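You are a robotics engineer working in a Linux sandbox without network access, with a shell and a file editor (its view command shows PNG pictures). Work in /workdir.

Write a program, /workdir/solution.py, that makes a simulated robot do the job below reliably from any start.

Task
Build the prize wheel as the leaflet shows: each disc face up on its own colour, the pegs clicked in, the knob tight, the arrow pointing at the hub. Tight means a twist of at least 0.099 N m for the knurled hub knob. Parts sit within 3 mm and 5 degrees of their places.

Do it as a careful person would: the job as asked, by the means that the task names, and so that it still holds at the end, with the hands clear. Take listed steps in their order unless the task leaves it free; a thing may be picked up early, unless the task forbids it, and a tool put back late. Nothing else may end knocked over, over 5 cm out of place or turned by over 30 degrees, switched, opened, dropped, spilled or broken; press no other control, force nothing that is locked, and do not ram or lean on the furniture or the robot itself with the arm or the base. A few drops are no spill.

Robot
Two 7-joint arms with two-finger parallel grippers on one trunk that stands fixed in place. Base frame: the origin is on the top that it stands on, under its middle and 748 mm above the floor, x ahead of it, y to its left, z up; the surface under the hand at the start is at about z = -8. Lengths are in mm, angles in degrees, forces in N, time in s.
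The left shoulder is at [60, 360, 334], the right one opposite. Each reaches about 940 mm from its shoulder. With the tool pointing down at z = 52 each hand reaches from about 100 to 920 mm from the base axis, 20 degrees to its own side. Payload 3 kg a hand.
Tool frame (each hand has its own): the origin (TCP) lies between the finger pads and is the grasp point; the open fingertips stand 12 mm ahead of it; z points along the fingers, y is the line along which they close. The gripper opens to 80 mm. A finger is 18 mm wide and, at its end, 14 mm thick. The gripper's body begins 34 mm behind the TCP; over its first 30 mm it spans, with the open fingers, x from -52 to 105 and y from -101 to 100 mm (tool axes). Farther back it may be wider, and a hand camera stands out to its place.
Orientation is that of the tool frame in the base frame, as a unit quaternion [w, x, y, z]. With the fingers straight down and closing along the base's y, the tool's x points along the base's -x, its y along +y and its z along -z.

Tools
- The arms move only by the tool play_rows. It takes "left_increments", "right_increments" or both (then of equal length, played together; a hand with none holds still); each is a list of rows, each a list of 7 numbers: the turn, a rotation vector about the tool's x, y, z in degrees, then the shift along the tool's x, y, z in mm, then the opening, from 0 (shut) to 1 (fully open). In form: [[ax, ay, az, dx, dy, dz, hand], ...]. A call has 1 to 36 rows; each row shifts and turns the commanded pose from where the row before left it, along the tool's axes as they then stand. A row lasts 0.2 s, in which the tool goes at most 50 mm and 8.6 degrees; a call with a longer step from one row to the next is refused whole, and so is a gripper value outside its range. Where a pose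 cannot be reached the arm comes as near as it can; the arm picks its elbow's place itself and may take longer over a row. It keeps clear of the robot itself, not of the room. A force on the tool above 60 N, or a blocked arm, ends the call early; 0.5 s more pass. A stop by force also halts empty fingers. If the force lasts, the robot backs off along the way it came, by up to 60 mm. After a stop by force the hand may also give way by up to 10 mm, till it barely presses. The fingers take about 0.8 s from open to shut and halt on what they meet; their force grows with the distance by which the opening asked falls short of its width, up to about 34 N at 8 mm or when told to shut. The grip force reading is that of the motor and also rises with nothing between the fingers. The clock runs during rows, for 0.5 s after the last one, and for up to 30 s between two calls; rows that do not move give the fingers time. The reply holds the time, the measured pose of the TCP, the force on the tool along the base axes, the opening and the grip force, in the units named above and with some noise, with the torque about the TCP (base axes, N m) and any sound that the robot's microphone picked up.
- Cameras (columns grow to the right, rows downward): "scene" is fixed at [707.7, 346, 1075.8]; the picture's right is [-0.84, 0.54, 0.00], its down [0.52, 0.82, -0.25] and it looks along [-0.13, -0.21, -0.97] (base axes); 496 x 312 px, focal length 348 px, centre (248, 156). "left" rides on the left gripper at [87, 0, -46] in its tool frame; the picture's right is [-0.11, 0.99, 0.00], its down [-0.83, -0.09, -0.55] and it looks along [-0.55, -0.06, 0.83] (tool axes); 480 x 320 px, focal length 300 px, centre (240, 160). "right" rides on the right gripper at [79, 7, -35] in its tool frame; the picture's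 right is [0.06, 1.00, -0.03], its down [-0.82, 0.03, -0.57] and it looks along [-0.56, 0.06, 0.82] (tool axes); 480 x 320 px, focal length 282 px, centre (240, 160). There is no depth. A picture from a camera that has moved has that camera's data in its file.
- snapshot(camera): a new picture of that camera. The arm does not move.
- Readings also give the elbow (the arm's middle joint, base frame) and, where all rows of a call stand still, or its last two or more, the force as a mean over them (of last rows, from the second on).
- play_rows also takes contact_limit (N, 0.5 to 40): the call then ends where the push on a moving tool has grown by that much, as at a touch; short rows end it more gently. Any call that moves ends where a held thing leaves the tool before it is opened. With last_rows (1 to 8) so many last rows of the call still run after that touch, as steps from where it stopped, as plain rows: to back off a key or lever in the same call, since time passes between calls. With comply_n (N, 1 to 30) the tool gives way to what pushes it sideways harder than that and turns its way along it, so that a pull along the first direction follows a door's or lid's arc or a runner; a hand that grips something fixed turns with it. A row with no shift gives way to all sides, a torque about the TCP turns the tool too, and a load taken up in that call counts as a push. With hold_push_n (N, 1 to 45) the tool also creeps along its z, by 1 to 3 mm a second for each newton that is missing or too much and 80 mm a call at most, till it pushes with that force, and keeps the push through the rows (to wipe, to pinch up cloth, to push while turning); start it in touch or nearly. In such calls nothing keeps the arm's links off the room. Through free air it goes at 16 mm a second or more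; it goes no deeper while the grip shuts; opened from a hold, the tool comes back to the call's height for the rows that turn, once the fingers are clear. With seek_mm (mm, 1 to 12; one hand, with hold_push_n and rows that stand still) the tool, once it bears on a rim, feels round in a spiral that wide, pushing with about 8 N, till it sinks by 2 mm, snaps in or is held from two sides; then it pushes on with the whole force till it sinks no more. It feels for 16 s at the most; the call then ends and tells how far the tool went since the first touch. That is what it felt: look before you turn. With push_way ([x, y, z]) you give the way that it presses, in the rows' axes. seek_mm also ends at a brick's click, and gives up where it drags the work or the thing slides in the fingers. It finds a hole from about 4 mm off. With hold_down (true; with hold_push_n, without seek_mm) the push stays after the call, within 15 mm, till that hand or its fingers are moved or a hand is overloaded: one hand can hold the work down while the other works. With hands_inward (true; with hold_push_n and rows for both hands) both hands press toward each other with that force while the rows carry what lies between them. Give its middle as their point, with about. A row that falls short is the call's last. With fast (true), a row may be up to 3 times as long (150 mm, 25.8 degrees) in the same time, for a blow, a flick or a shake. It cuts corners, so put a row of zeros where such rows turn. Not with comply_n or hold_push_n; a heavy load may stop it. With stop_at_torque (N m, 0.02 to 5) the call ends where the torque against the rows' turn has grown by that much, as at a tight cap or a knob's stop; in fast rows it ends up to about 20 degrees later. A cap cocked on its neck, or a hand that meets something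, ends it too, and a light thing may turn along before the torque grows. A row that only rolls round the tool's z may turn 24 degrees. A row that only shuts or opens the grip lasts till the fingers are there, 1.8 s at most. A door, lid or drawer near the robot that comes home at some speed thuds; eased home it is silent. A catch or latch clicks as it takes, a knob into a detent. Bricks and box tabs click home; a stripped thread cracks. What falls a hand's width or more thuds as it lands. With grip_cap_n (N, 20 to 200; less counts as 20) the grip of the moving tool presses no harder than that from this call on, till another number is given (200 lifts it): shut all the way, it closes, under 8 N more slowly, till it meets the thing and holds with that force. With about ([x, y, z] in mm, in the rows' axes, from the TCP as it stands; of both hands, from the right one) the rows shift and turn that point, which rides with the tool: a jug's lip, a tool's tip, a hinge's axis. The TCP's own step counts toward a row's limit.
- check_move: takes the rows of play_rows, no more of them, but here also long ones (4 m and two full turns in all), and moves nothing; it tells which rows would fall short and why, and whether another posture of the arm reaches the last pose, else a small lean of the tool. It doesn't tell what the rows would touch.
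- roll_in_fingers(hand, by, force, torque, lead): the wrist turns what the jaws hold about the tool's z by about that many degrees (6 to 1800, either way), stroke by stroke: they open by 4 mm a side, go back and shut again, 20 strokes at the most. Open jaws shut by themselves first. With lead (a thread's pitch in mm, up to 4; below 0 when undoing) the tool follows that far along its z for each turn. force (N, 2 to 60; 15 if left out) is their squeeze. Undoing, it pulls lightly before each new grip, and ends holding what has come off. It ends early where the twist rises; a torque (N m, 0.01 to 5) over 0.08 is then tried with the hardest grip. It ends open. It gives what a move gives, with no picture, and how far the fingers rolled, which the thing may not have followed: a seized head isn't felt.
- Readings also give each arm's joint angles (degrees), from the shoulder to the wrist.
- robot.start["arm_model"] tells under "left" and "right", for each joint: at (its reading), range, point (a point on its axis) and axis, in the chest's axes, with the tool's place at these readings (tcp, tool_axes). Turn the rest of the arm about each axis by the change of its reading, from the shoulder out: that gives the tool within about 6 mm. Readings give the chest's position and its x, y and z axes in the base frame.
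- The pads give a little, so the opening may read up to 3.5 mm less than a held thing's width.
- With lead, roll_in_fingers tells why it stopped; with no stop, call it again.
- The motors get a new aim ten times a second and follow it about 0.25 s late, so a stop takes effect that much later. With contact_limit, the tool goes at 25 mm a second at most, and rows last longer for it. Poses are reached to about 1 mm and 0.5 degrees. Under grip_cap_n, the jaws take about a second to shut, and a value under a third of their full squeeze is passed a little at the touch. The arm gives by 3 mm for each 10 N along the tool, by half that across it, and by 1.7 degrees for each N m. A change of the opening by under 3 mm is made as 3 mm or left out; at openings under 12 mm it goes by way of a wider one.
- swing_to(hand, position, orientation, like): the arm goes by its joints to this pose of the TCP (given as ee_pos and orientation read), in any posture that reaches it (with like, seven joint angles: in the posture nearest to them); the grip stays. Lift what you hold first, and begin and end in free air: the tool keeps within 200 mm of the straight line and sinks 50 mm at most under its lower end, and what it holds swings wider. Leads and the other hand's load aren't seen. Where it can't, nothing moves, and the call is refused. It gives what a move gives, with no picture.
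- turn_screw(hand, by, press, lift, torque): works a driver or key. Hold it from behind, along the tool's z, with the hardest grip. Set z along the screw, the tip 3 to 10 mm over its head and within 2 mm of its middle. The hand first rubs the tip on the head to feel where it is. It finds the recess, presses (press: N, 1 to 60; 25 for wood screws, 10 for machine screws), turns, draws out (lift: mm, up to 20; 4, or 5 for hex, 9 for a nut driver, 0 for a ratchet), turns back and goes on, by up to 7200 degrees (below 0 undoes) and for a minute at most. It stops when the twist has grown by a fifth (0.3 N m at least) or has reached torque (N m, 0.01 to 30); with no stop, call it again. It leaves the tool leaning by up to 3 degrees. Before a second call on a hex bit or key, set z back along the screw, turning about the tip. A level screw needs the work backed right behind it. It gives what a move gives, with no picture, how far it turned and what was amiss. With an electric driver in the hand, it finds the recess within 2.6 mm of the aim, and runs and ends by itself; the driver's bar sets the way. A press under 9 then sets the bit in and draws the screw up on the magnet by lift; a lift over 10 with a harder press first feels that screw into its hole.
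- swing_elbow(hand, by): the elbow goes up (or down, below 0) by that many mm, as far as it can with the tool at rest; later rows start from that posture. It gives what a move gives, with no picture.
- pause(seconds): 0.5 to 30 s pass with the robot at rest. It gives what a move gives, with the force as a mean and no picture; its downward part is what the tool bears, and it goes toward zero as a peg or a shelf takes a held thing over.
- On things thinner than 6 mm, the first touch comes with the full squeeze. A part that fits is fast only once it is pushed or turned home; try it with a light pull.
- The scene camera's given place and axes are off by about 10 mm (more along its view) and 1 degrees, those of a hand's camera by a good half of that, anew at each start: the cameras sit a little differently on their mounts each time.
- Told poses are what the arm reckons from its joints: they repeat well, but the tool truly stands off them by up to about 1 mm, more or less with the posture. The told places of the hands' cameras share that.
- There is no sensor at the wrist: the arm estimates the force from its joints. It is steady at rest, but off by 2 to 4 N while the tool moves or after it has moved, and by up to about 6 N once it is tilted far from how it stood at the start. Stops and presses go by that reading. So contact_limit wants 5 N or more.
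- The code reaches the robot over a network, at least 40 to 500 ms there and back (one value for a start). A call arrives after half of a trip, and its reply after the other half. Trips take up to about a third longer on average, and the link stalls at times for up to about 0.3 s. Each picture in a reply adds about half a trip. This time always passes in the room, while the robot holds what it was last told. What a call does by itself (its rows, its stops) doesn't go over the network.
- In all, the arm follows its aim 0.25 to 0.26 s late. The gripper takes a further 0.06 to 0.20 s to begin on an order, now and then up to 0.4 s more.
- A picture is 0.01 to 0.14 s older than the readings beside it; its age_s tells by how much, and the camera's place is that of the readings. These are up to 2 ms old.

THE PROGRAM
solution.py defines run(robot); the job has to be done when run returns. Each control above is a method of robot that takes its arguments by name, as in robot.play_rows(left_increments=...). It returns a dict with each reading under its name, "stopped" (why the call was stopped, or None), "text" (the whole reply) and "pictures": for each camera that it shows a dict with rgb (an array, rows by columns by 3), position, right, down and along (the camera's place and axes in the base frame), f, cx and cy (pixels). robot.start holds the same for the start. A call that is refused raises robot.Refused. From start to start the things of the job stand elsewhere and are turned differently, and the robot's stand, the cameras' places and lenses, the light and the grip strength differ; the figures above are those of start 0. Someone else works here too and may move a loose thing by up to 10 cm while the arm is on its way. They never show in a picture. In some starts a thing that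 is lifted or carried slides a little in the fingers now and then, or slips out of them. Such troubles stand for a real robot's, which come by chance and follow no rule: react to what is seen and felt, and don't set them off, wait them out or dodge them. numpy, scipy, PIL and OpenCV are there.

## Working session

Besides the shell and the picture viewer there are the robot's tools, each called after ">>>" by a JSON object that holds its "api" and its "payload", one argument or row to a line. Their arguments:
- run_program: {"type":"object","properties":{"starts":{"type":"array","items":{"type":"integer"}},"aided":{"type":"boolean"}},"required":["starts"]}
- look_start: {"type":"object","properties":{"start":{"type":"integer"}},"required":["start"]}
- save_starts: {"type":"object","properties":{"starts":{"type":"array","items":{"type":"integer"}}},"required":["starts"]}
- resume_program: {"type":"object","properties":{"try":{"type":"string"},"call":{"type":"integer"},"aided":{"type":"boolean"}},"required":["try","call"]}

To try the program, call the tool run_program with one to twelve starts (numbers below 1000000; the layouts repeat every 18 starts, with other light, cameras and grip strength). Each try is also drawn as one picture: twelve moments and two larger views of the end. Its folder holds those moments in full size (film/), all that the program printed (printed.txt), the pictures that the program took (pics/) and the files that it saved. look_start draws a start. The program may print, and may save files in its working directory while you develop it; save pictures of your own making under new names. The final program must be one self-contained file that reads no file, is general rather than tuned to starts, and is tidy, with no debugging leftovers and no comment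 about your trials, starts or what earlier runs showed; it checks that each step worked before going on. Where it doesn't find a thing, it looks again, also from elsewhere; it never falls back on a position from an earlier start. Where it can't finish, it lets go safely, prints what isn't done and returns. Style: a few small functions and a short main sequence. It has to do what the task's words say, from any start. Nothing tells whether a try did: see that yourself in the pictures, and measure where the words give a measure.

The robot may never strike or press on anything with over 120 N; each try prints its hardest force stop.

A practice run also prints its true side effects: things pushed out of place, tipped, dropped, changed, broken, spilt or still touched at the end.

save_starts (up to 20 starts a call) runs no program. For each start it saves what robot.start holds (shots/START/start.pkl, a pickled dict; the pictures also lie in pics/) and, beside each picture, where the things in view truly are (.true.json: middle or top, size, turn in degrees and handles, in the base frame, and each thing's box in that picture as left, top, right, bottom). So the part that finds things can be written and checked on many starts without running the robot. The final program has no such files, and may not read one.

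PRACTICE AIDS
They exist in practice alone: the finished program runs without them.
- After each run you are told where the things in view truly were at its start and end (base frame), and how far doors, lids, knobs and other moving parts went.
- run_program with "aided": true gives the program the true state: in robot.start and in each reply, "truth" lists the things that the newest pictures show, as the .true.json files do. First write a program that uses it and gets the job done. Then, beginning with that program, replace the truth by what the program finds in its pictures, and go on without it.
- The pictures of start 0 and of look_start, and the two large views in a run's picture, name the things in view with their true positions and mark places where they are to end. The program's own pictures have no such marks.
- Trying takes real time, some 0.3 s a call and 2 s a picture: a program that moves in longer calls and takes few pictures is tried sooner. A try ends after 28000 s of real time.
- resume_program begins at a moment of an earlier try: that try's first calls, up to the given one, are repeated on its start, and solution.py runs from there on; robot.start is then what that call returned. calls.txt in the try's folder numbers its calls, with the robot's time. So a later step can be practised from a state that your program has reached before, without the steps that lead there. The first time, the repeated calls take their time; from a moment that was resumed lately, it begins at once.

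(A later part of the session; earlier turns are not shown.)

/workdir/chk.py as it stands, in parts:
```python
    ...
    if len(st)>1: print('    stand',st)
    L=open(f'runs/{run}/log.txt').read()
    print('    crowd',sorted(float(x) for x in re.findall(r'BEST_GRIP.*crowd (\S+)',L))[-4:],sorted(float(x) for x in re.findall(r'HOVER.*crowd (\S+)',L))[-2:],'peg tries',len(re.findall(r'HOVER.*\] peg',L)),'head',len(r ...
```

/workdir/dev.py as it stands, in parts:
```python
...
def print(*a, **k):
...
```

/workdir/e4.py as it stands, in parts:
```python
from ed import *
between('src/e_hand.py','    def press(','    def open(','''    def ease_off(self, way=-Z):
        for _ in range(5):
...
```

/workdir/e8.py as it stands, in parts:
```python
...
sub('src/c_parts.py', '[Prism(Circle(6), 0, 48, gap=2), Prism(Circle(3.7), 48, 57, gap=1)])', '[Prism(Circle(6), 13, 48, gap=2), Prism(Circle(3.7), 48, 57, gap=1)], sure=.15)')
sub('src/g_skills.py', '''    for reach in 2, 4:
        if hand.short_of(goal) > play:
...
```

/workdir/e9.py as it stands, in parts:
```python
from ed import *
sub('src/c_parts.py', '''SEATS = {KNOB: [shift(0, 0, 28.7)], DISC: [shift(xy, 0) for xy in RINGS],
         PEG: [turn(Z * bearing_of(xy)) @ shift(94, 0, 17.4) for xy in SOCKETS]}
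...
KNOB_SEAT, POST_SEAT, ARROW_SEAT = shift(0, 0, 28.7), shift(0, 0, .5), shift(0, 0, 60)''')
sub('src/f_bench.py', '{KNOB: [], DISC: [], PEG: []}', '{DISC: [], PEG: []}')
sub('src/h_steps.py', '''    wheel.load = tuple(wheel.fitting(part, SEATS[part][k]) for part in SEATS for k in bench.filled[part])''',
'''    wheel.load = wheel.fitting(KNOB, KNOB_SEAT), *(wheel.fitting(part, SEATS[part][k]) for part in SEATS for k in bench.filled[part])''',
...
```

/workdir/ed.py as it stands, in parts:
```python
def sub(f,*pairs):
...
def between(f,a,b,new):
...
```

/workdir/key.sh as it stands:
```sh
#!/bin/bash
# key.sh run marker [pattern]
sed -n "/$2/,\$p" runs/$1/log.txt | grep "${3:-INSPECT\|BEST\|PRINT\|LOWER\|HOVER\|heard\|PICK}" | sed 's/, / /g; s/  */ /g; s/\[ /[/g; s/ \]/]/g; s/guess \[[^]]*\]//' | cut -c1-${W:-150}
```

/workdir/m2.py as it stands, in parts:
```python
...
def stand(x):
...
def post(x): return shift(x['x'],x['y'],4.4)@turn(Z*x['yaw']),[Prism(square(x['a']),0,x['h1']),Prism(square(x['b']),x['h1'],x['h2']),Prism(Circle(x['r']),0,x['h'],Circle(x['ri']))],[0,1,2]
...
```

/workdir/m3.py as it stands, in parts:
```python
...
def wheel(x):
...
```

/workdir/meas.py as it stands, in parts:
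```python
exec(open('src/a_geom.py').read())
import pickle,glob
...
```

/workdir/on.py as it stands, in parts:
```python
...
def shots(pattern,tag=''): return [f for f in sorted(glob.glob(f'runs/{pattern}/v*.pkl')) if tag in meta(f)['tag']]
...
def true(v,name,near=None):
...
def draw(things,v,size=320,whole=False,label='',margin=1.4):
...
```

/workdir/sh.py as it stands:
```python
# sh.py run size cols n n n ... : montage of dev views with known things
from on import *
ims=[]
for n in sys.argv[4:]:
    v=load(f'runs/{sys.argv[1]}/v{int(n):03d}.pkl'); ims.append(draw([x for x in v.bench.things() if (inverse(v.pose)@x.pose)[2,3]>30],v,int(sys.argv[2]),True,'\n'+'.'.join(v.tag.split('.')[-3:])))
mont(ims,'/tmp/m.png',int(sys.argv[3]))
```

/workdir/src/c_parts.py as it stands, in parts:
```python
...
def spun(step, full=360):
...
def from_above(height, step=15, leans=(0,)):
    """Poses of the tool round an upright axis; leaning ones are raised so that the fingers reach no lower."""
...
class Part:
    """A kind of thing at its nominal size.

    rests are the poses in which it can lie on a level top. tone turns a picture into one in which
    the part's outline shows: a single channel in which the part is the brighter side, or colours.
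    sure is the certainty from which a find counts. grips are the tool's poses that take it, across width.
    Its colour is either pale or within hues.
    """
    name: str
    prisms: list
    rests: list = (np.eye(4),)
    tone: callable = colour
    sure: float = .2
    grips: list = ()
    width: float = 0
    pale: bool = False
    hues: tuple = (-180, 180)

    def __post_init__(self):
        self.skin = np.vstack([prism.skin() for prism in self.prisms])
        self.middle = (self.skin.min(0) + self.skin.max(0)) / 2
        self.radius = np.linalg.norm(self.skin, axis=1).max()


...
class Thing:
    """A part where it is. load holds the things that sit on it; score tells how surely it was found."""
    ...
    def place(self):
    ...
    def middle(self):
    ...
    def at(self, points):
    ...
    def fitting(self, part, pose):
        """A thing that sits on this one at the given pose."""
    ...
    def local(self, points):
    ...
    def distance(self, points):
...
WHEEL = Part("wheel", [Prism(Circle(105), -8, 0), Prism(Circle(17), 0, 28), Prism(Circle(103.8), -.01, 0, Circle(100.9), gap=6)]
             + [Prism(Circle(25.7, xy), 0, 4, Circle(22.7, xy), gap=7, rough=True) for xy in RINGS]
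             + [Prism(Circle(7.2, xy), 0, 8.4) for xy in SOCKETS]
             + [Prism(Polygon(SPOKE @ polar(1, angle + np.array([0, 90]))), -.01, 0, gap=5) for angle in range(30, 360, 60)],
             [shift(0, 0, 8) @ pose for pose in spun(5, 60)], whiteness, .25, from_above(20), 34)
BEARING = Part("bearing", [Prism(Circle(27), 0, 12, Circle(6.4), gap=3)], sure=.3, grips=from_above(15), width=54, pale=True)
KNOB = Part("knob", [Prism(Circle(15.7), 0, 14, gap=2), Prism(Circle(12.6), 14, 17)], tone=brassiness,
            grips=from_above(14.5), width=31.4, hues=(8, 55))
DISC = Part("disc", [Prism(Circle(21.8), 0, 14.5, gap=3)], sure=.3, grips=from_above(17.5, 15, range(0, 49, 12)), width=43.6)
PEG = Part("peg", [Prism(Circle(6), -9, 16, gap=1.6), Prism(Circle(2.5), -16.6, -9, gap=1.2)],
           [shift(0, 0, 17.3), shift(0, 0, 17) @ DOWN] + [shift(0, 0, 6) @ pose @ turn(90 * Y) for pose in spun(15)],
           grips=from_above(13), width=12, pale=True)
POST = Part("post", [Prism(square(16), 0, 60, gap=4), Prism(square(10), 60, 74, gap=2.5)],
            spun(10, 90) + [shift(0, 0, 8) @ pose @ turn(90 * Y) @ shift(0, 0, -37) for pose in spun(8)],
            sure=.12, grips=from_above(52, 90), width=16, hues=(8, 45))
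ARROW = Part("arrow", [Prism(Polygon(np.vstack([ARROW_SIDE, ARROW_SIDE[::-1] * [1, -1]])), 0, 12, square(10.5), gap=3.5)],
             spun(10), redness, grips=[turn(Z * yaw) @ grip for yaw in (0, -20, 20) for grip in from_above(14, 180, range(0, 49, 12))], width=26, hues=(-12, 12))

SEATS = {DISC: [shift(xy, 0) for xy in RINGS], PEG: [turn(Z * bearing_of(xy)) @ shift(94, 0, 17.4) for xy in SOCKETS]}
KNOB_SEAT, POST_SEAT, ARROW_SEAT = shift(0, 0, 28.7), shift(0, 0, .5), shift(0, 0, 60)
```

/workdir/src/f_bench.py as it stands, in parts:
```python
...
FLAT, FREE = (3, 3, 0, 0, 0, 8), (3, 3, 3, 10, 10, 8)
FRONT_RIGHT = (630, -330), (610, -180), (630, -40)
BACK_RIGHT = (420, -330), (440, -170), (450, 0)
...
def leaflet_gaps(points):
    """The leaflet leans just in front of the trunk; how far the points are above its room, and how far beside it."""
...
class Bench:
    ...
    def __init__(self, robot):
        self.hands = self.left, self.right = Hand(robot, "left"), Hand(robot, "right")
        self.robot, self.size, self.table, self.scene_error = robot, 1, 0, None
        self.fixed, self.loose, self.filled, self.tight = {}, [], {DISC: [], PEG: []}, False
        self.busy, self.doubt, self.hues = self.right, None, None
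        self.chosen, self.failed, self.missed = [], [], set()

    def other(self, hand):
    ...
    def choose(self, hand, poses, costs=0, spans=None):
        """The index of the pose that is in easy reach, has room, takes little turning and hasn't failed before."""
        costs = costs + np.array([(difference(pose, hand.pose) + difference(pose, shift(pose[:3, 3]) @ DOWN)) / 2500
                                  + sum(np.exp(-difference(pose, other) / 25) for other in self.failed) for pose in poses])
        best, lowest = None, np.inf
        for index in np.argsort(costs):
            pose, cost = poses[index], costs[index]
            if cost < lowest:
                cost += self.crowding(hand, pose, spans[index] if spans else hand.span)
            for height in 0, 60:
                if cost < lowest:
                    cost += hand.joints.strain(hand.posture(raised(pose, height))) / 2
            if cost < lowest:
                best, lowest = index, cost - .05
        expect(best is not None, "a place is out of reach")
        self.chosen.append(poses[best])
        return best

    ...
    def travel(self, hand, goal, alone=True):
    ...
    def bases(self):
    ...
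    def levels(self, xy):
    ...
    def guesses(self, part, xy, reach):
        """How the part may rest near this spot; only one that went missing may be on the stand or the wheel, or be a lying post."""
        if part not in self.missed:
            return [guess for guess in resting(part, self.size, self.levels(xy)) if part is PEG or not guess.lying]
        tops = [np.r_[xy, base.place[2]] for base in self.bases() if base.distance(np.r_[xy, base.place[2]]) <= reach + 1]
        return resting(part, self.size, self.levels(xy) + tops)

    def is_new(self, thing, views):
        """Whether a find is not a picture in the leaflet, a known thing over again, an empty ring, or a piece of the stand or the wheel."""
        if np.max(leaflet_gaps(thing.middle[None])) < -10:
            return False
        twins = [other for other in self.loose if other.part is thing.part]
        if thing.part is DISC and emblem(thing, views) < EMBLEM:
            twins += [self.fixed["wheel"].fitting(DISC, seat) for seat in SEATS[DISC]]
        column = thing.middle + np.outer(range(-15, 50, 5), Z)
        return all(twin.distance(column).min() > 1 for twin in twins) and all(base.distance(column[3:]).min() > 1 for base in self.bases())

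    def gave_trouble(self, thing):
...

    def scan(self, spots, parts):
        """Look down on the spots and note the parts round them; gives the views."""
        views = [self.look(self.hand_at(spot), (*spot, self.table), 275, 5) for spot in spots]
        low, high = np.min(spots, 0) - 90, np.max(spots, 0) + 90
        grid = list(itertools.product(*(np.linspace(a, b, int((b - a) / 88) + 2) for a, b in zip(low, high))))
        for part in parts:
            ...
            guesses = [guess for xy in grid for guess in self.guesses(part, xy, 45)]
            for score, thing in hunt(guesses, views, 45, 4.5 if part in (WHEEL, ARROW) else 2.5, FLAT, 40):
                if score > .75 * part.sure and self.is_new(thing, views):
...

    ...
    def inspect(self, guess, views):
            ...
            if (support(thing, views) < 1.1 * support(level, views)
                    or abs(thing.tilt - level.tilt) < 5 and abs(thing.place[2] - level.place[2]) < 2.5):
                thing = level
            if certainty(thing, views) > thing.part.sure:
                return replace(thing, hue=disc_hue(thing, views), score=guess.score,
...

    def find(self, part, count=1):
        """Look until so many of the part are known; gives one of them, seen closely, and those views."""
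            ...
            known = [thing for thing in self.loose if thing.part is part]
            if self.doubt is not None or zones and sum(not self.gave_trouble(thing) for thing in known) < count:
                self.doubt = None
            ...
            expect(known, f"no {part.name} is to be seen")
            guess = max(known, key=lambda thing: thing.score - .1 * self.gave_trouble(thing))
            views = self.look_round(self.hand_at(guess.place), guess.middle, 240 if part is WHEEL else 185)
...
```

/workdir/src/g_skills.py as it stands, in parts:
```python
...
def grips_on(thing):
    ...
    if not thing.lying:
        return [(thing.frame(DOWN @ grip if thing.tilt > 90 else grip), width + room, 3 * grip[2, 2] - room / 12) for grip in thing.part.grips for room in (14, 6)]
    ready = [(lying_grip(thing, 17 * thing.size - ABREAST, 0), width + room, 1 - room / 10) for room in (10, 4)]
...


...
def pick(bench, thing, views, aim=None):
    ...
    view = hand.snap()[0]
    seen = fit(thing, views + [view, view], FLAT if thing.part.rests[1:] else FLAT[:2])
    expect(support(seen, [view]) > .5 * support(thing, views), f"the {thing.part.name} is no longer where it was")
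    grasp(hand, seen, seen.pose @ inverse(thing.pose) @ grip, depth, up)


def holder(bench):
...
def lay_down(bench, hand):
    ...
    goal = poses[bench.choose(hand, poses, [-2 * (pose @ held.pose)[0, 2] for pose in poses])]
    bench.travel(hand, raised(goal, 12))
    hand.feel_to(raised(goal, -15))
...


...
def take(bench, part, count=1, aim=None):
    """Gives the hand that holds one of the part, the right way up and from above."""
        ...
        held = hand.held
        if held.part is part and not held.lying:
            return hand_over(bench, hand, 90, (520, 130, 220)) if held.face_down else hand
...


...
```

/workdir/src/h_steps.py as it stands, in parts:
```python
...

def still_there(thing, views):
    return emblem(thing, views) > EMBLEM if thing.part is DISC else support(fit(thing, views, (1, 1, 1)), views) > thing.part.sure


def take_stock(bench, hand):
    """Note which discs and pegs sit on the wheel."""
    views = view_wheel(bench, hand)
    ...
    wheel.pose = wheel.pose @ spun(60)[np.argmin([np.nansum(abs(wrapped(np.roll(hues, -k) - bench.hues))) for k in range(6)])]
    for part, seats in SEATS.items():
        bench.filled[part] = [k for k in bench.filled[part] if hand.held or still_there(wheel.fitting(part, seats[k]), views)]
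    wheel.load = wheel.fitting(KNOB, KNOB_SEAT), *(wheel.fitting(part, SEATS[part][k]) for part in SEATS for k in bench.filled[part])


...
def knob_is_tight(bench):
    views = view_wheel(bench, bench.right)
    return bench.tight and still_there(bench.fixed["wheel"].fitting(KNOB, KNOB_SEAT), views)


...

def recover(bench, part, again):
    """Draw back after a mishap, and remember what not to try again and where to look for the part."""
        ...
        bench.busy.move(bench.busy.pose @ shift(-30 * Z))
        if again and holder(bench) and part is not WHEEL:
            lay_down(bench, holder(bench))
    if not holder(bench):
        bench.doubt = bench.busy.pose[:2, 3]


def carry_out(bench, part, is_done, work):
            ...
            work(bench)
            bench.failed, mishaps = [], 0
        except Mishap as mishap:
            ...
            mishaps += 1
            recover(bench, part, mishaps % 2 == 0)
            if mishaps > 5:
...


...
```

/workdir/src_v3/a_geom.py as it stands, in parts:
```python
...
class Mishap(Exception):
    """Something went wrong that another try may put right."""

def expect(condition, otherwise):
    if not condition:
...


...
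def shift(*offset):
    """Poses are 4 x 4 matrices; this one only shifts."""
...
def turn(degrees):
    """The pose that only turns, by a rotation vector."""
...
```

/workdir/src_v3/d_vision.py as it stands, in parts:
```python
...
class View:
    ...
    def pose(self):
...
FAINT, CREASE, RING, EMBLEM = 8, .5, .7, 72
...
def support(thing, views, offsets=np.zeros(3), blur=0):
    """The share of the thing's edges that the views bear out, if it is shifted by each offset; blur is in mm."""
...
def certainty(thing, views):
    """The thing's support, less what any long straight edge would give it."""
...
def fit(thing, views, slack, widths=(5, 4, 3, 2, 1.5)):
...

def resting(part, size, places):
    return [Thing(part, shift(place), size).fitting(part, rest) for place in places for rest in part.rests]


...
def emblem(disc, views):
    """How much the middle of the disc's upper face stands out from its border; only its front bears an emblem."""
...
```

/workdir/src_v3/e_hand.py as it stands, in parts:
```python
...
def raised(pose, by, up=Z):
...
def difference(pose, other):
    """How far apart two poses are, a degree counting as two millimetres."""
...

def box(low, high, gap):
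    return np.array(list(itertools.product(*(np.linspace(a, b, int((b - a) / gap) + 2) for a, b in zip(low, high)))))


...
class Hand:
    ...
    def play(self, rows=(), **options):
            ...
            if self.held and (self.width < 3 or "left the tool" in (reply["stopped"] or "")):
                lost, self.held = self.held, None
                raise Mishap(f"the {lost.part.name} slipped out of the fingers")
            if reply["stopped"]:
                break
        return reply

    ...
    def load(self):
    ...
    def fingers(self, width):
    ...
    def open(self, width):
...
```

View /tmp/m.png

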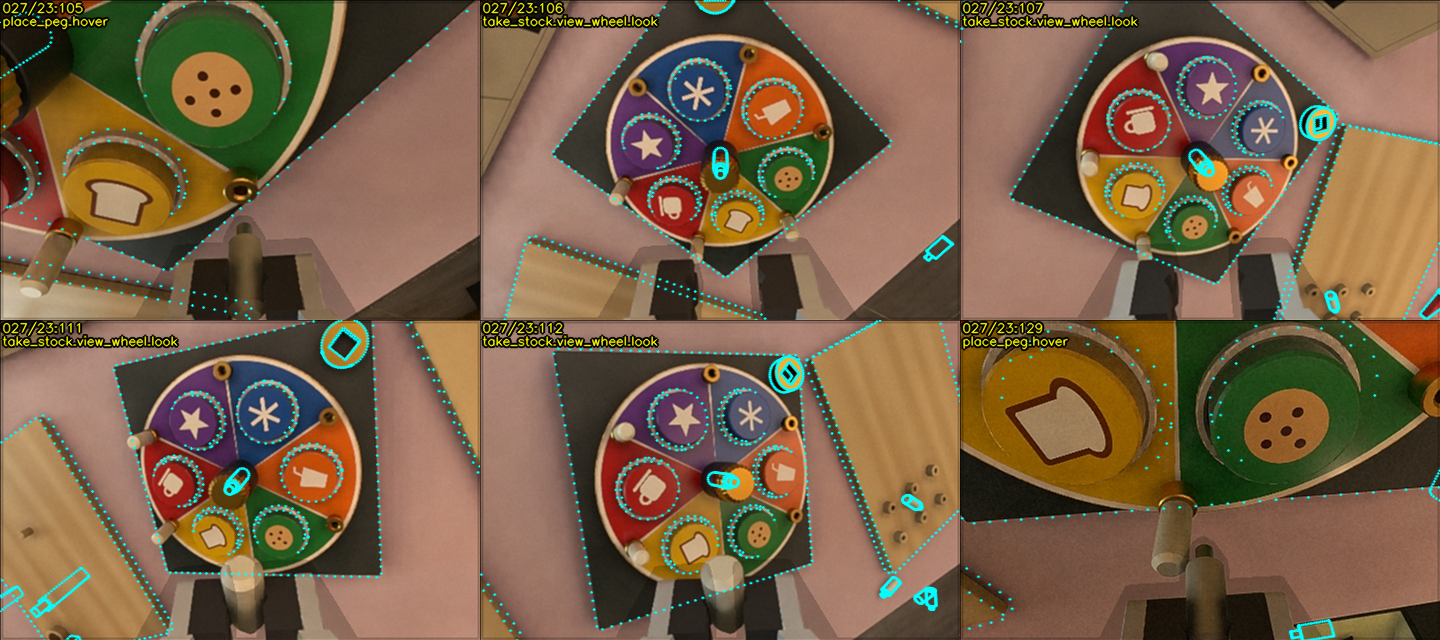

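```bash
cd /workdir; W=140 ./key.sh 027_start34 "pegs_are_in" "INSPECT\|BEST\|PRINT\|LOWER\|TAKE_ST\|PICK\|take.pick" | head -70
```

```text
 293 629.0 TAKE_STOCK {'disc': [3 1 4 2 5 0] 'peg': []}
 297 636.7 INSPECT  0.44 -> peg [648.8 347. 13.2] tilt 90 ERR [-1.2 -0. 0.2] true tilt 90 rim pe c 0.33
 297 636.7 BEST_GRIP [655.4 346.4 21.] x [1. -0.1 -0.] open 22 crowd 0.3 z [-0. 0. -1.]
 297 636.7 BEST_GRIP [655.4 346.4 21.] x [1. -0.1 -0.] open 22 crowd 0.3 z [-0. 0. -1.]
 299 643.0 PIC 88 left place_peg.take.pick
 305 650.7 PICK held [-6.8 0. 7.7] [-0.6 -90.1 -0.]
 324 683.3 LOWER 5.8 off [0.6 -0.1]
 333 694.3 TAKE_STOCK {'disc': [3 1 4 2 5 0] 'peg': [2]}
 338 704.5 INSPECT  0.44 -> peg [557.2 419.3 13.2] tilt 90 ERR [-1.8 0.3 0.2] true tilt 90 rim pe c 0.34
 338 704.5 BEST_GRIP [550.6 419.4 21.] x [-1. 0. -0.] open 22 crowd 0.3 z [0. -0. -1.]
 340 707.9 PIC 94 left place_peg.take.pick
 346 715.7 PICK held [-6.4 0. 7.5] [-0.2 -90.1 0.2]
 367 751.8 LOWER 2.9 off [-0.7 0.6]
 376 761.9 TAKE_STOCK {'disc': [3 1 4 2 5 0] 'peg': [2 3]}
 381 772.1 INSPECT  0.38 -> peg [609.8 306.6 13.2] tilt 90 ERR [-1.2 0.6 0.2] true tilt 90 rim pe c 0.32
 381 772.1 BEST_GRIP [609.5 306.8 21.] x [-0.2 1. -0.] open 37 crowd 0.3 z [0. -0. -1.]
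 383 776.7 PIC 100 left place_peg.take.pick
 389 784.7 PICK held [0.3 0. 8.2] [-31.5 -85.8 -31.5]
 397 798.4 INSPECT  1.00 -> peg [520.6 298.9 13.2] tilt 90 ERR [-1.4 -0.1 0.2] true tilt 90 rim pe c 0.34
 397 798.4 BEST_GRIP [515.9 303.6 21.] x [-0.7 0.7 -0.] open 22 crowd 0.3 z [0. -0. -1.]
 399 802.3 PIC 103 left place_peg.take.pick
 405 810.2 PICK held [-6.6 0. 7.9] [-0.1 -90.1 -0.]
 426 846.0 LOWER 4.6 off [0.4 0.2]
 435 856.9 TAKE_STOCK {'disc': [3 1 4 2 5 0] 'peg': [2 3 1]}
 440 866.7 INSPECT  0.35 -> peg [525.2 239.9 13.2] tilt 90 ERR [-0.8 -0.1 0.2] true tilt 90 rim pe c 0.32
 440 866.7 BEST_GRIP [519.8 236. 21.] x [-0.8 -0.6 -0.] open 22 crowd 0.6 z [0. 0. -1.]
 442 869.5 PIC 109 left place_peg.take.pick
 448 877.1 PICK held [-6.4 0. 8.5] [0.2 -90. 0.4]
 469 913.2 LOWER 4.4 off [-0.4 0.3]
 478 924.1 TAKE_STOCK {'disc': [3 1 4 2 5 0] 'peg': [2 3 1 4]}
 483 934.6 INSPECT  0.35 -> peg [628. 238.3 0.5] tilt 90 ERR [-2. 0.3 0.5] true tilt 90 rim pe c 0.28
 483 934.6 BEST_GRIP [629.9 230.7 8.3] x [-0.3 1. -0.] open 42 crowd 0.4 z [0. -0. -1.]
 485 939.3 PIC 115 left place_peg.take.pick
 485 939.3 PRINT Mishap: the peg is no longer where it was
 492 948.3 TAKE_STOCK {'disc': [3 1 4 2 5 0] 'peg': [2 3 1 4]}
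 502 972.5 INSPECT  0.31 -> peg [635.1 386.6 13.2] tilt 90 ERR [-0.9 0.6 0.2] true tilt 90 rim pe c 0.25
 502 972.5 BEST_GRIP [635.1 386.9 21.] x [-1. 0. -0.] open 39 crowd 0.3 z [0. -0. -1.]
 504 976.0 PIC 123 left place_peg.take.pick
 510 983.7 PICK held [0.3 0. 8.] [68.9 -69.3 69.4]
 518 1000.2 INSPECT  1.00 -> peg [619.4 440. 13.2] tilt 90 ERR [-1.6 -0. 0.2] true tilt 90 rim pe c 0.31
 518 1000.2 BEST_GRIP [612.8 440. 21.] x [-1. -0. -0.] open 22 crowd 0.3 z [0. 0. -1.]
 520 1003.6 PIC 126 left place_peg.take.pick
 526 1011.4 PICK held [-6.6 0. 8.4] [0.1 -90. 0.3]
 547 1048.9 LOWER 1.8 off [0.7 0.]
 556 1060.9 TAKE_STOCK {'disc': [3 1 4 2 5 0] 'peg': [2 3 1 4 0]}
 561 1071.5 INSPECT  0.40 -> peg [627.8 238.3 0.5] tilt 90 ERR [-2.2 0.3 0.5] true tilt 90 rim pe c 0.26
 561 1071.5 BEST_GRIP [629.7 230.7 8.3] x [-0.3 1. -0.] open 42 crowd 0.7 z [0. -0. -1.]
 563 1076.3 PIC 132 left place_peg.take.pick
 563 1076.3 PRINT Mishap: the peg is no longer where it was
 568 1083.2 TAKE_STOCK {'disc': [3 1 4 2 5 0] 'peg': [2 3 1 4 0]}
 578 1106.6 INSPECT  0.19 -> None 
 584 1115.8 INSPECT  0.16 -> None 
 588 1123.0 INSPECT  0.16 -> None 
 598 1148.9 INSPECT  0.20 -> None 
 608 1172.6 INSPECT  0.25 -> None 
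 612 1180.4 INSPECT  0.18 -> None 
 616 1187.9 INSPECT  0.17 -> None 
 620 1195.2 INSPECT  0.17 -> None 
 633 1228.7 INSPECT  0.23 -> None 
 637 1236.3 INSPECT  0.21 -> None 
 641 1244.2 INSPECT  0.20 -> None 
 645 1251.7 INSPECT  0.17 -> None 
 655 1277.9 INSPECT  0.17 -> peg [576.3 -18.1 31.] tilt 0 ERR [12.3 -14.1 -23.] true tilt 1 rim pe c 0.21
 655 1277.9 BEST_GRIP [576.3 -18.1 44.5] x [0.7 -0.7 -0.] open 26 crowd 8.9 z [-0. 0. -1.]
 657 1281.7 PIC 176 right place_peg.take.pick
 657 1281.7 PRINT Mishap: the peg is no longer where it was
 662 1289.3 TAKE_STOCK {'disc': [3 1 4 2 5 0] 'peg': [2 3 1 4 0]}
 675 1320.9 INSPECT  0.23 -> None 
 679 1327.5 INSPECT  0.16 -> None 
 683 1334.0 INSPECT  0.15 -> None 
```

```bash
cd /workdir && W=140 ./key.sh 027_start34 " 683 1334" "INSPECT.*ERR\|BEST\|PRINT\|LOWER\|TAKE_ST\|PICK\|take.pick" | head -30; ./py sh.py 027_start34 320 3 113 114 115 130 131 132
```

```text
 708 1394.0 INSPECT  0.19 -> peg [564.1 -3.3 53.1] tilt 0 ERR [0.1 0.7 -0.9] true tilt 1 rim pe c 0.41
 708 1394.0 BEST_GRIP [564.1 -3.3 66.7] x [-1. -0. -0.] open 26 crowd 0.3 z [0. 0. -1.]
 710 1397.2 PIC 200 right place_peg.take.pick
 716 1405.2 PICK held [-0.2 0. 13.4] [-0.5 179.9 0.4]
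 722 1413.5 LOWER 3.6 off [0.5 -0.]
 731 1424.2 TAKE_STOCK {'disc': [3 1 4 2 5 0] 'peg': [2 1 4 0 5]}
 736 1434.7 INSPECT  0.33 -> peg [628.2 238.4 0.5] tilt 90 ERR [-1.8 0.4 0.5] true tilt 90 rim pe c 0.27
 736 1434.7 BEST_GRIP [630.1 230.8 8.3] x [-0.3 1. -0.] open 42 crowd 0.4 z [0. -0. -1.]
 738 1439.0 PIC 206 left place_peg.take.pick
 738 1439.0 PRINT Mishap: the peg is no longer where it was
 743 1445.9 TAKE_STOCK {'disc': [3 1 4 2 5 0] 'peg': [2 1 4 0 5]}
 753 1466.5 INSPECT  0.27 -> peg [494.8 149.9 53.1] tilt 0 ERR [-0.2 -0.1 -0.9] true tilt 2 rim pe c 0.30
 753 1466.5 BEST_GRIP [494.8 149.9 66.7] x [-0.9 -0.5 -0.] open 26 crowd 0.3 z [0. 0. -1.]
 755 1469.7 PIC 214 left place_peg.take.pick
 761 1477.8 PICK held [0.4 0. 13.5] [46.8 -173.7 0.4]
 767 1485.9 LOWER 3.6 off [0.1 -0.4]
 780 1500.1 TAKE_STOCK {'disc': [3 1 4 2 5 0] 'peg': [2 1 4 0 3]}
 784 1507.5 INSPECT  0.38 -> peg [627.9 238.5 0.5] tilt 90 ERR [-2.1 0.5 0.5] true tilt 90 rim pe c 0.25
 784 1507.5 BEST_GRIP [628.5 230.6 8.3] x [-0.1 1. -0.] open 41 crowd 0.6 z [0. -0. -1.]
 786 1512.3 PIC 220 left place_peg.take.pick
 786 1512.3 PRINT Mishap: the peg is no longer where it was
 791 1518.3 TAKE_STOCK {'disc': [3 1 4 2 5 0] 'peg': [2 1 4 0 3]}
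 887 1719.7 INSPECT  0.33 -> peg [628.1 238.3 0.5] tilt 90 ERR [-1.9 0.3 0.5] true tilt 90 rim pe c 0.27
 887 1719.7 BEST_GRIP [630. 230.7 8.3] x [-0.3 1. -0.] open 42 crowd 0.4 z [0. -0. -1.]
 889 1723.7 PIC 268 left place_peg.take.pick
 895 1731.6 PICK held [7.9 0. 7.8] [-54.5 -77.9 -54.1]
 903 1745.1 INSPECT  1.00 -> peg [637.1 209.3 0.5] tilt 90 ERR [-0.9 0.3 0.5] true tilt 90 rim pe c 0.31
 903 1745.1 BEST_GRIP [630.9 211.7 8.3] x [-0.9 0.4 -0.] open 22 crowd 0.8 z [0. -0. -1.]
 905 1748.1 PIC 271 left place_peg.take.pick
 911 1755.6 PICK held [-6.8 0. 7.2] [-0.2 -90.1 0.]
```

View /tmp/m.png

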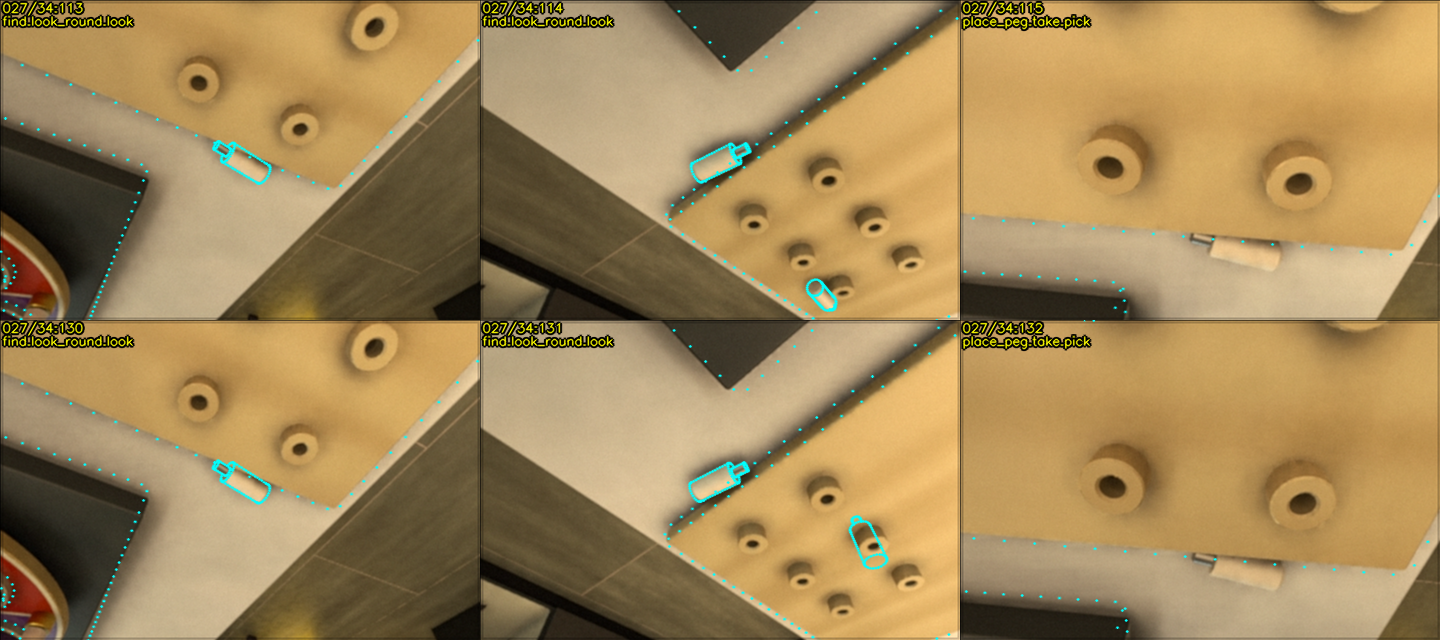

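```bash
cd /workdir; cp -r src src_v4; grep -A2 "left the tool" runs/0{1,2}*/log.txt | grep -v "^--" | sed 's/runs\///; s/\/log.txt//; s/, / /g; s/  */ /g; s/q \[.*//' | cut -c1-130 | head -70; grep -h "left the tool" runs/027*/calls.txt | head -2 | cut -c1-400
```

```text
016_start19: 35 69.5 r travel.fly 17 [483.4 28.9 107.4] F [-0.4 -0.9 -0.8] w 18.9 
016_start19: 35 69.5 PRINT Mishap: stopped in row 16 (right hand): the held thing left the tool; the commanded pose is now the mea
016_start19- 36 70.4 r move 2 [483.3 28.9 137.9] F [-1.5 0.3 -1.0] w 0.0 
016_start19- 36 70.4 ===== bearing_is_on
016_start24: 59 122.4 r pick.move 4 [514.9 -205.0 57.7] F [-0.9 -1.0 -2.0] w 0.0 
016_start24- 59 122.4 PRINT Mishap: the wheel slipped out of the fingers
016_start24- 60 123.6 r move 2 [514.8 -205.3 87.5] F [-0.7 -0.1 -1.4] w 0.0 
017_start19: 87 161.5 r travel.fly 12 [649.5 -122.2 104.9] F [-0.8 -0.3 1.3] w 0.0 
017_start19- 87 161.5 PRINT Mishap: the knob slipped out of the fingers
017_start19- 88 162.5 r move 2 [649.7 -122.2 135.4] F [-1.4 -0.7 -1.0] w 0.0 
021_start19: 320 655.4 l travel.fly 15 [552.6 94.4 109.2] F [-2.6 0.4 0.7] w 0.0 
021_start19- 320 655.4 PRINT Mishap: the peg slipped out of the fingers
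021_start19- 321 656.3 l recover.move 2 [552.5 94.3 138.7] F [-1.6 0.1 0.0] w 0.0 
024_start9: 83 171.2 r grasp.move 3 [563.2 -268.8 42.1] F [1.4 -0.4 0.1] w 0.0 
024_start9- 83 171.2 PRINT Mishap: the knob slipped out of the fingers
024_start9- 84 172.5 r recover.move 2 [563.1 -268.7 72.1] F [0.5 -0.1 0.5] w 0.0 
024_start9: 407 901.3 l travel.fly 16 [548.4 300.4 55.1] F [0.8 0.4 1.0] w 0.0 
024_start9- 407 901.3 PRINT Mishap: the peg slipped out of the fingers
024_start9- 408 902.6 l recover.move 2 [549.4 301.1 84.8] F [1.5 -0.5 0.2] w 0.0 
027_start23: 453 837.6 l lay_down.feel_to 11 [600.3 440.0 14.2] F [1.3 -2.4 2.9] w 9.9 
027_start23- 453 837.6 PRINT Mishap: the peg slipped out of the fingers
027_start23- 454 838.5 l recover.move 2 [599.7 439.6 43.8] F [3.3 -0.9 -1.4] w 9.9 
027_start32: 62 110.9 r travel.fly 11 [477.8 -226.9 126.1] F [0.2 -0.2 0.3] w 0.0 
027_start32- 62 110.9 PRINT Mishap: the wheel slipped out of the fingers
027_start32- 63 111.9 r recover.move 2 [477.3 -227.6 156.7] F [0.3 0.4 0.3] w 0.0 
```

```bash
cd /workdir && W=170 ./key.sh 027_start22 "arrow_points" "INSPECT\|BEST\|PRINT\|grasp.feel\|take.pick\|find.look_round" | head -24; n=$(grep "fit_arrow.take.find.look_round" runs/027_start22/log.txt | head -1 | awk '{print $4}'); ./py sh.py 027_start22 320 3 $n $((n+1)) $((n+2)) $((n+5)) $((n+6)) $((n+7))
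```

```text
 636 1109.5 PIC 140 left fit_arrow.take.find.look_round.look
 638 1112.5 PIC 141 left fit_arrow.take.find.look_round.look
 638 1112.5 INSPECT  0.43 -> arrow [551.4 510.4 -5.8] tilt 0 ERR [1.3 -0.1 -0.6] true tilt 0 arrow c 0.43
 638 1112.5 BEST_GRIP [551.4 510.4 8.8] x [-1. -0.1 -0.] open 33 crowd 2.1 z [0. 0. -1.]
 640 1116.0 PIC 142 left fit_arrow.take.pick
 644 1120.6 l grasp.feel_to 6 [552.0 510.5 17.7] F [2.2 0.8 1.5] w 33.0 q [-4 132 6 18 -17] {'stopped': 'TOUCH'}
 644 1120.6 PRINT Mishap: the fingers met something beside the arrow
 665 1162.5 PIC 151 left fit_arrow.take.find.look_round.look
 667 1165.2 PIC 152 left fit_arrow.take.find.look_round.look
 667 1165.2 INSPECT  0.43 -> arrow [551.2 510.3 -5.8] tilt 0 ERR [1.1 -0.1 -0.6] true tilt 0 arrow c 0.44
 667 1165.2 BEST_GRIP [551.2 510.3 10.3] x [-1. -0.1 0.2] open 33 crowd 2.6 z [-0.2 -0. -1.]
 669 1168.5 PIC 153 left fit_arrow.take.pick
 673 1173.1 l grasp.feel_to 6 [551.4 510.7 19.4] F [1.9 1.9 0.5] w 33.0 q [-4 124 -2 36 -11] {'stopped': 'TOUCH'}
 673 1173.1 PRINT Mishap: the fingers met something beside the arrow
 686 1197.6 PIC 159 left fit_arrow.take.find.look_round.look
 688 1201.5 PIC 160 left fit_arrow.take.find.look_round.look
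 688 1201.5 INSPECT  0.59 -> arrow [551.7 510.7 -5.8] tilt 0 ERR [1.6 0.3 -0.6] true tilt 0 arrow c 0.41
 688 1201.5 BEST_GRIP [551.7 510.7 11.9] x [0.9 0.1 0.4] open 33 crowd 1.4 z [0.4 0. -0.9]
 690 1205.4 PIC 161 left fit_arrow.take.pick
 694 1209.9 l grasp.feel_to 5 [552.0 511.8 20.5] F [0.7 2.0 1.0] w 33.0 q [44 136 55 -25 101] {'stopped': 'TOUCH'}
 694 1209.9 PRINT Mishap: the fingers met something beside the arrow
 709 1241.4 PIC 167 left fit_arrow.take.find.look_round.look
 711 1244.4 PIC 168 left fit_arrow.take.find.look_round.look
 711 1244.4 INSPECT  0.58 -> arrow [551. 510.1 -5.8] tilt 0 ERR [0.9 -0.3 -0.6] true tilt 0 arrow c 0.40
```

View /tmp/m.png

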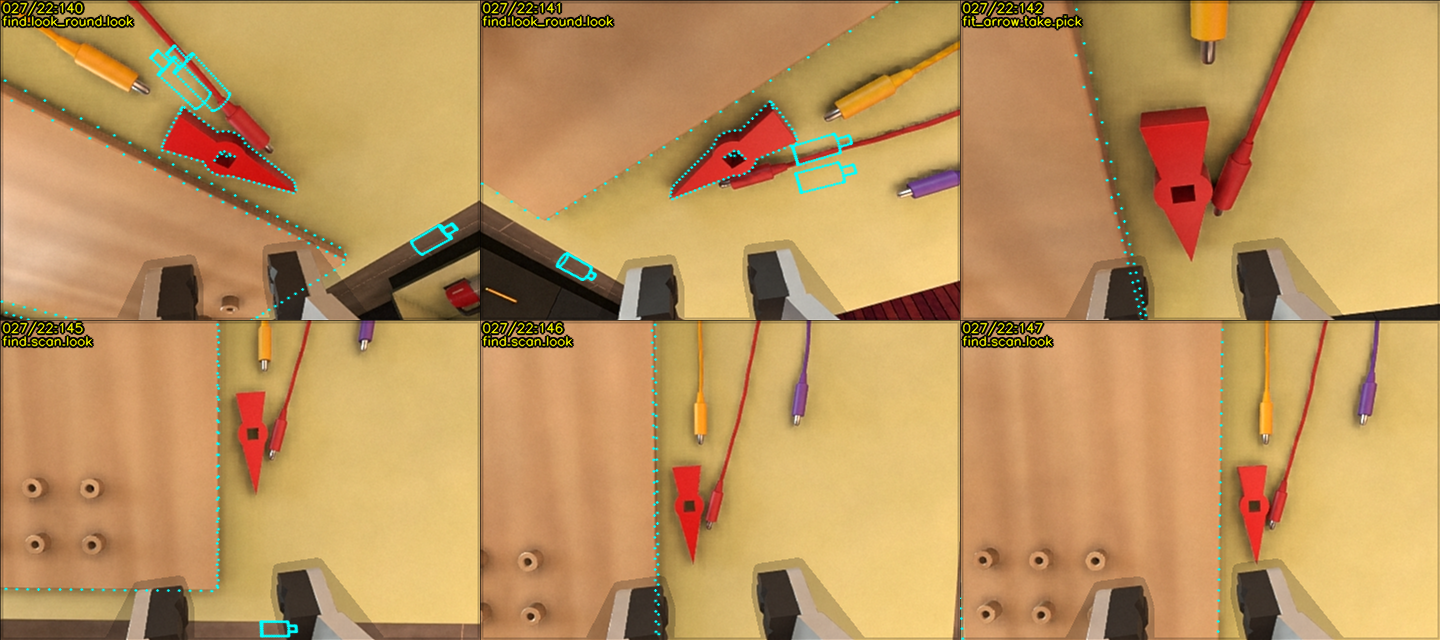

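```bash
cd /workdir && cat ed.py && cat > e1.py <<'E'
from ed import *
sub('src/c_parts.py',
"rests are the poses in which it can lie on a level top. tone turns a picture into one in which\n    the part's outline shows: a single channel in which the part is the brighter side, or colours.",
"rests are the poses in which it can lie on a level top, falls those in which it may land besides. tone turns\n    a picture into one in which the part's outline shows: a single channel in which the part is the brighter side, or colours.",
"    rests: list = (np.eye(4),)\n    tone: callable = colour\n    sure: float = .2\n    grips: list = ()\n    width: float = 0\n",
"    rests: list = (np.eye(4),)\n    tone: callable = colour\n    sure: float = .2\n    grips: list = ()\n    width: float = 0\n    falls: list = ()\n",
"whiteness, .25, from_above(20), 34)",
"whiteness, .25, from_above(20), 34,\n             [way @ shift(100 * X) @ turn(Y * tilt) @ shift(-105, 0, 8) @ pose for tilt in (10, 22) for way in spun(45) for pose in spun(7.5, 60)])",
"""            spun(10, 90) + [shift(0, 0, 8) @ pose @ turn(90 * Y) @ shift(0, 0, -37) for pose in spun(8)],
            sure=.12, grips=from_above(52, 90), width=16, hues=(8, 45))""",
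"""            spun(10, 90), sure=.12, grips=from_above(52, 90), width=16, hues=(8, 45),
            falls=[shift(0, 0, 8) @ pose @ turn(90 * Y) @ shift(0, 0, -37) for pose in spun(8)])""",
"""             spun(10), redness, grips=[turn(Z * yaw) @ grip for yaw in (0, -20, 20) for grip in from_above(14, 180, range(0, 49, 12))], width=26, hues=(-12, 12))""",
"""             spun(10), redness, width=26, hues=(-12, 12),
             grips=[spot @ grip for spot in (np.eye(4), turn(20 * Z), turn(-20 * Z), shift(31, 0, 2), shift(-30, 0, 2))
                    for grip in from_above(14, 180, range(0, 49, 12))])""")
sub('src/d_vision.py',
"""def resting(part, size, places):
    return [Thing(part, shift(place), size).fitting(part, rest) for place in places for rest in part.rests]""",
"""def resting(part, size, places, more=()):
    return [Thing(part, shift(place), size).fitting(part, rest) for place in places for rest in (*part.rests, *more)]""")
sub('src/a_geom.py', '''def expect(''', '''class Slip(Mishap):
    """The held thing left its place between the fingers."""


def expect(''')
sub('src/e_hand.py',
"""                lost, self.held = self.held, None
                raise Mishap(f"the {lost.part.name} slipped out of the fingers")
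""",
"""                held = self.held
                self.open(0)
                self.held = held if self.width > 3 else None
                raise Slip(f"the {held.part.name} slipped {'in' if self.held else 'out of'} the fingers")
""",
'''def box(''', '''def likeness(pose, other):
    """How much two poses of the tool are the same, above all in where the fingers stand."""
    fingers_apart = np.linalg.norm((pose - other)[:3, 3]) + 30 * np.linalg.norm(np.cross(pose[:3, 1], other[:3, 1]))
    return 2 * np.exp(-fingers_apart / 15) + np.exp(-difference(pose, other) / 25)


def box(''')
sub('src/f_bench.py',
"sum(np.exp(-difference(pose, other) / 25) for other in self.failed)", "sum(likeness(pose, other) for other in self.failed)",
"self.chosen, self.failed, self.missed = [], [], set()", "self.chosen, self.failed, self.troubles, self.missed = [], [], [], set()",
'''only one that went missing may be on the stand or the wheel, or be a lying post."""
        if part not in self.missed:
            return [guess for guess in resting(part, self.size, self.levels(xy)) if part is PEG or not guess.lying]''',
'''only one that went missing may have fallen, or be on the stand or the wheel."""
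        if part not in self.missed:
            return resting(part, self.size, self.levels(xy))''',
"self.levels(xy) + tops)", "self.levels(xy) + tops, part.falls)")
between('src/f_bench.py', "    def is_new(self", "    def scan(self", '''    def is_loose(self, thing):
        """Whether a find is neither a picture in the leaflet nor a piece of the stand or of what is mounted on it."""
        return (np.max(leaflet_gaps(thing.middle[None])) > -10
                and all(base.distance(thing.middle + COLUMN[3:]).min() > 1 for base in self.bases()))

    def is_new(self, thing, views):
        """Whether a find is a loose thing, and neither a known one over again nor an empty ring."""
        twins = [other for other in self.loose if other.part is thing.part]
        if thing.part is DISC and emblem(thing, views) < EMBLEM:
            twins += [self.fixed["wheel"].fitting(DISC, seat) for seat in SEATS[DISC]]
        return self.is_loose(thing) and all(twin.distance(thing.middle + COLUMN).min() > 1 for twin in twins)

    def distrust(self, thing):
        """How often, after a first time, something went wrong at the thing's place."""
        return max(0, sum(np.linalg.norm(spot - thing.middle[:2]) < 25 for spot in self.troubles) - 1)

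''')
sub('src/f_bench.py',
"FRONT_RIGHT = ", "COLUMN = np.outer(range(-15, 50, 5), Z)\nFRONT_RIGHT = ",
"4.5 if part in (WHEEL, ARROW) else 2.5, FLAT, 40):", "4.5 if part in (WHEEL, ARROW) else 2.5, FREE if part is WHEEL else FLAT, 40):",
"abs(thing.tilt - level.tilt) < 5 and", "abs(thing.tilt - level.tilt) < (1.5 if thing.part is WHEEL else 5) and",
"if certainty(thing, views) > thing.part.sure:", "if certainty(thing, views) > thing.part.sure and self.is_loose(thing):",
"not self.gave_trouble(thing) for", "not self.distrust(thing) for",
".1 * self.gave_trouble(thing)", ".1 * self.distrust(thing)")
sub('src/g_skills.py',
"width + room, 3 * grip[2, 2] - room / 12) for grip in thing.part.grips for room in (14, 6)]",
"width + room, 3 * grip[2, 2] + abs(grip[0, 3]) / 20 - room / 12)\n                for grip in thing.part.grips for room in (14, 6)]",
"""    seen = fit(thing, views + [view, view], FLAT if thing.part.rests[1:] else FLAT[:2])
    expect(support(seen, [view]) > .5 * support(thing, views), f"the {thing.part.name} is no longer where it was")
""",
"""    seen = fit(thing, views + [view, view], FLAT if thing.part.rests[1:] else FLAT[:2])
    if support(seen, [view]) < .5 * support(thing, views):
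        expect(any(np.linalg.norm(spot - grip[:2, 3]) < 15 for spot in bench.troubles), f"the {thing.part.name} is no longer where it was")
        seen = thing
""",
"if held.part is part and not held.lying:", "if held.part is part and not held.lying and abs(held.local(np.zeros(3))[0]) < 15:")
sub('src/h_steps.py',
"""    for part, seats in SEATS.items():
        bench.filled[part] = [k for k in bench.filled[part] if hand.held or still_there(wheel.fitting(part, seats[k]), views)]
""",
"""    bench.filled[DISC] = [k for k in bench.filled[DISC] if hand.held or emblem(wheel.fitting(DISC, SEATS[DISC][k]), views) > EMBLEM]
""",
'''def still_there(thing, views):
    return emblem(thing, views) > EMBLEM if thing.part is DISC else support(fit(thing, views, (1, 1, 1)), views) > thing.part.sure


''', '',
'"""Note which discs and pegs sit on the wheel."""', '"""Note how the wheel is turned and what sits on it."""',
'still_there(bench.fixed["wheel"].fitting(KNOB, KNOB_SEAT), views)', 'support(fit(bench.fixed["wheel"].fitting(KNOB, KNOB_SEAT), views, (1, 1, 1)), views) > KNOB.sure',
"def recover(bench, part, again):", "def recover(bench, take_anew):",
"if again and holder(bench) and part is not WHEEL:", "if take_anew and holder(bench):",
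"        bench.doubt = bench.busy.pose[:2, 3]\n", "        bench.doubt = bench.busy.pose[:2, 3]\n        bench.troubles.append(bench.doubt)\n",
"bench.failed, mishaps = [], 0", "bench.failed, bench.troubles, mishaps = [], [], 0",
"recover(bench, part, mishaps % 2 == 0)", "recover(bench, isinstance(mishap, Slip) or mishaps % 2 == 0 and part is not WHEEL)")
sub('src/g_skills.py', "bench.travel(hand, raised(goal, 12))", "bench.travel(hand, raised(goal, 30))")
E
./py e1.py; cat > t30.py <<'E'
from on import *
F=shots('027_start32','mount_wheel.take.find.scan'); print(len(F),F[0])
ims=[]
for k in (0,3):
    V=[load(f) for f in F[k:k+3]]; b=V[0].bench; b.missed={WHEEL}; it=iter(V)
    spots=[(v.pose[:3,3]+v.pose[:3,2]*275)[:2] for v in V]
    b.look=lambda *a: next(it); t=time.time(); b.scan(spots,[WHEEL])
    W=[x for x in b.loose if x.part is WHEEL]
    print(np.round(spots),time.time()-t,[(round(x.score,2),x.at([0,0,10]),round(x.tilt)) for x in W],[(t['centre'],t['tilt']) for t in true(V[0],'six')])
    ims+=[draw(W,v,whole=True) for v in V]
cv2.imwrite('/tmp/m.png',np.vstack([np.hstack(ims[:3]),np.hstack(ims[3:])]))
E
./py t30.py
```

```text
def sub(f,*pairs):
    s=open(f).read()
    for a,b in zip(pairs[::2],pairs[1::2]):
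        assert a in s,(f,a); s=s.replace(a,b)
    open(f,'w').write(s)
def between(f,a,b,new):
    s=open(f).read(); i=s.index(a); j=s.index(b,i+1) if b else len(s); open(f,'w').write(s[:i]+new+s[j:])
45 runs/027_start32/v023.pkl
[[ 523. -228.]
 [ 456. -187.]
 [ 454. -266.]] 133.28726434707642 [(np.float64(0.62), array([ 479.85, -263.  ,   45.3 ]), 8)] [([480.0, -262.0, 44.0], 8)]
[[ 420. -330.]
 [ 443. -170.]
 [ 449.    0.]] 164.86334490776062 [(np.float64(0.6), array([ 479.87, -262.75,   45.31]), 8)] [([480.0, -262.0, 44.0], 8)]
```

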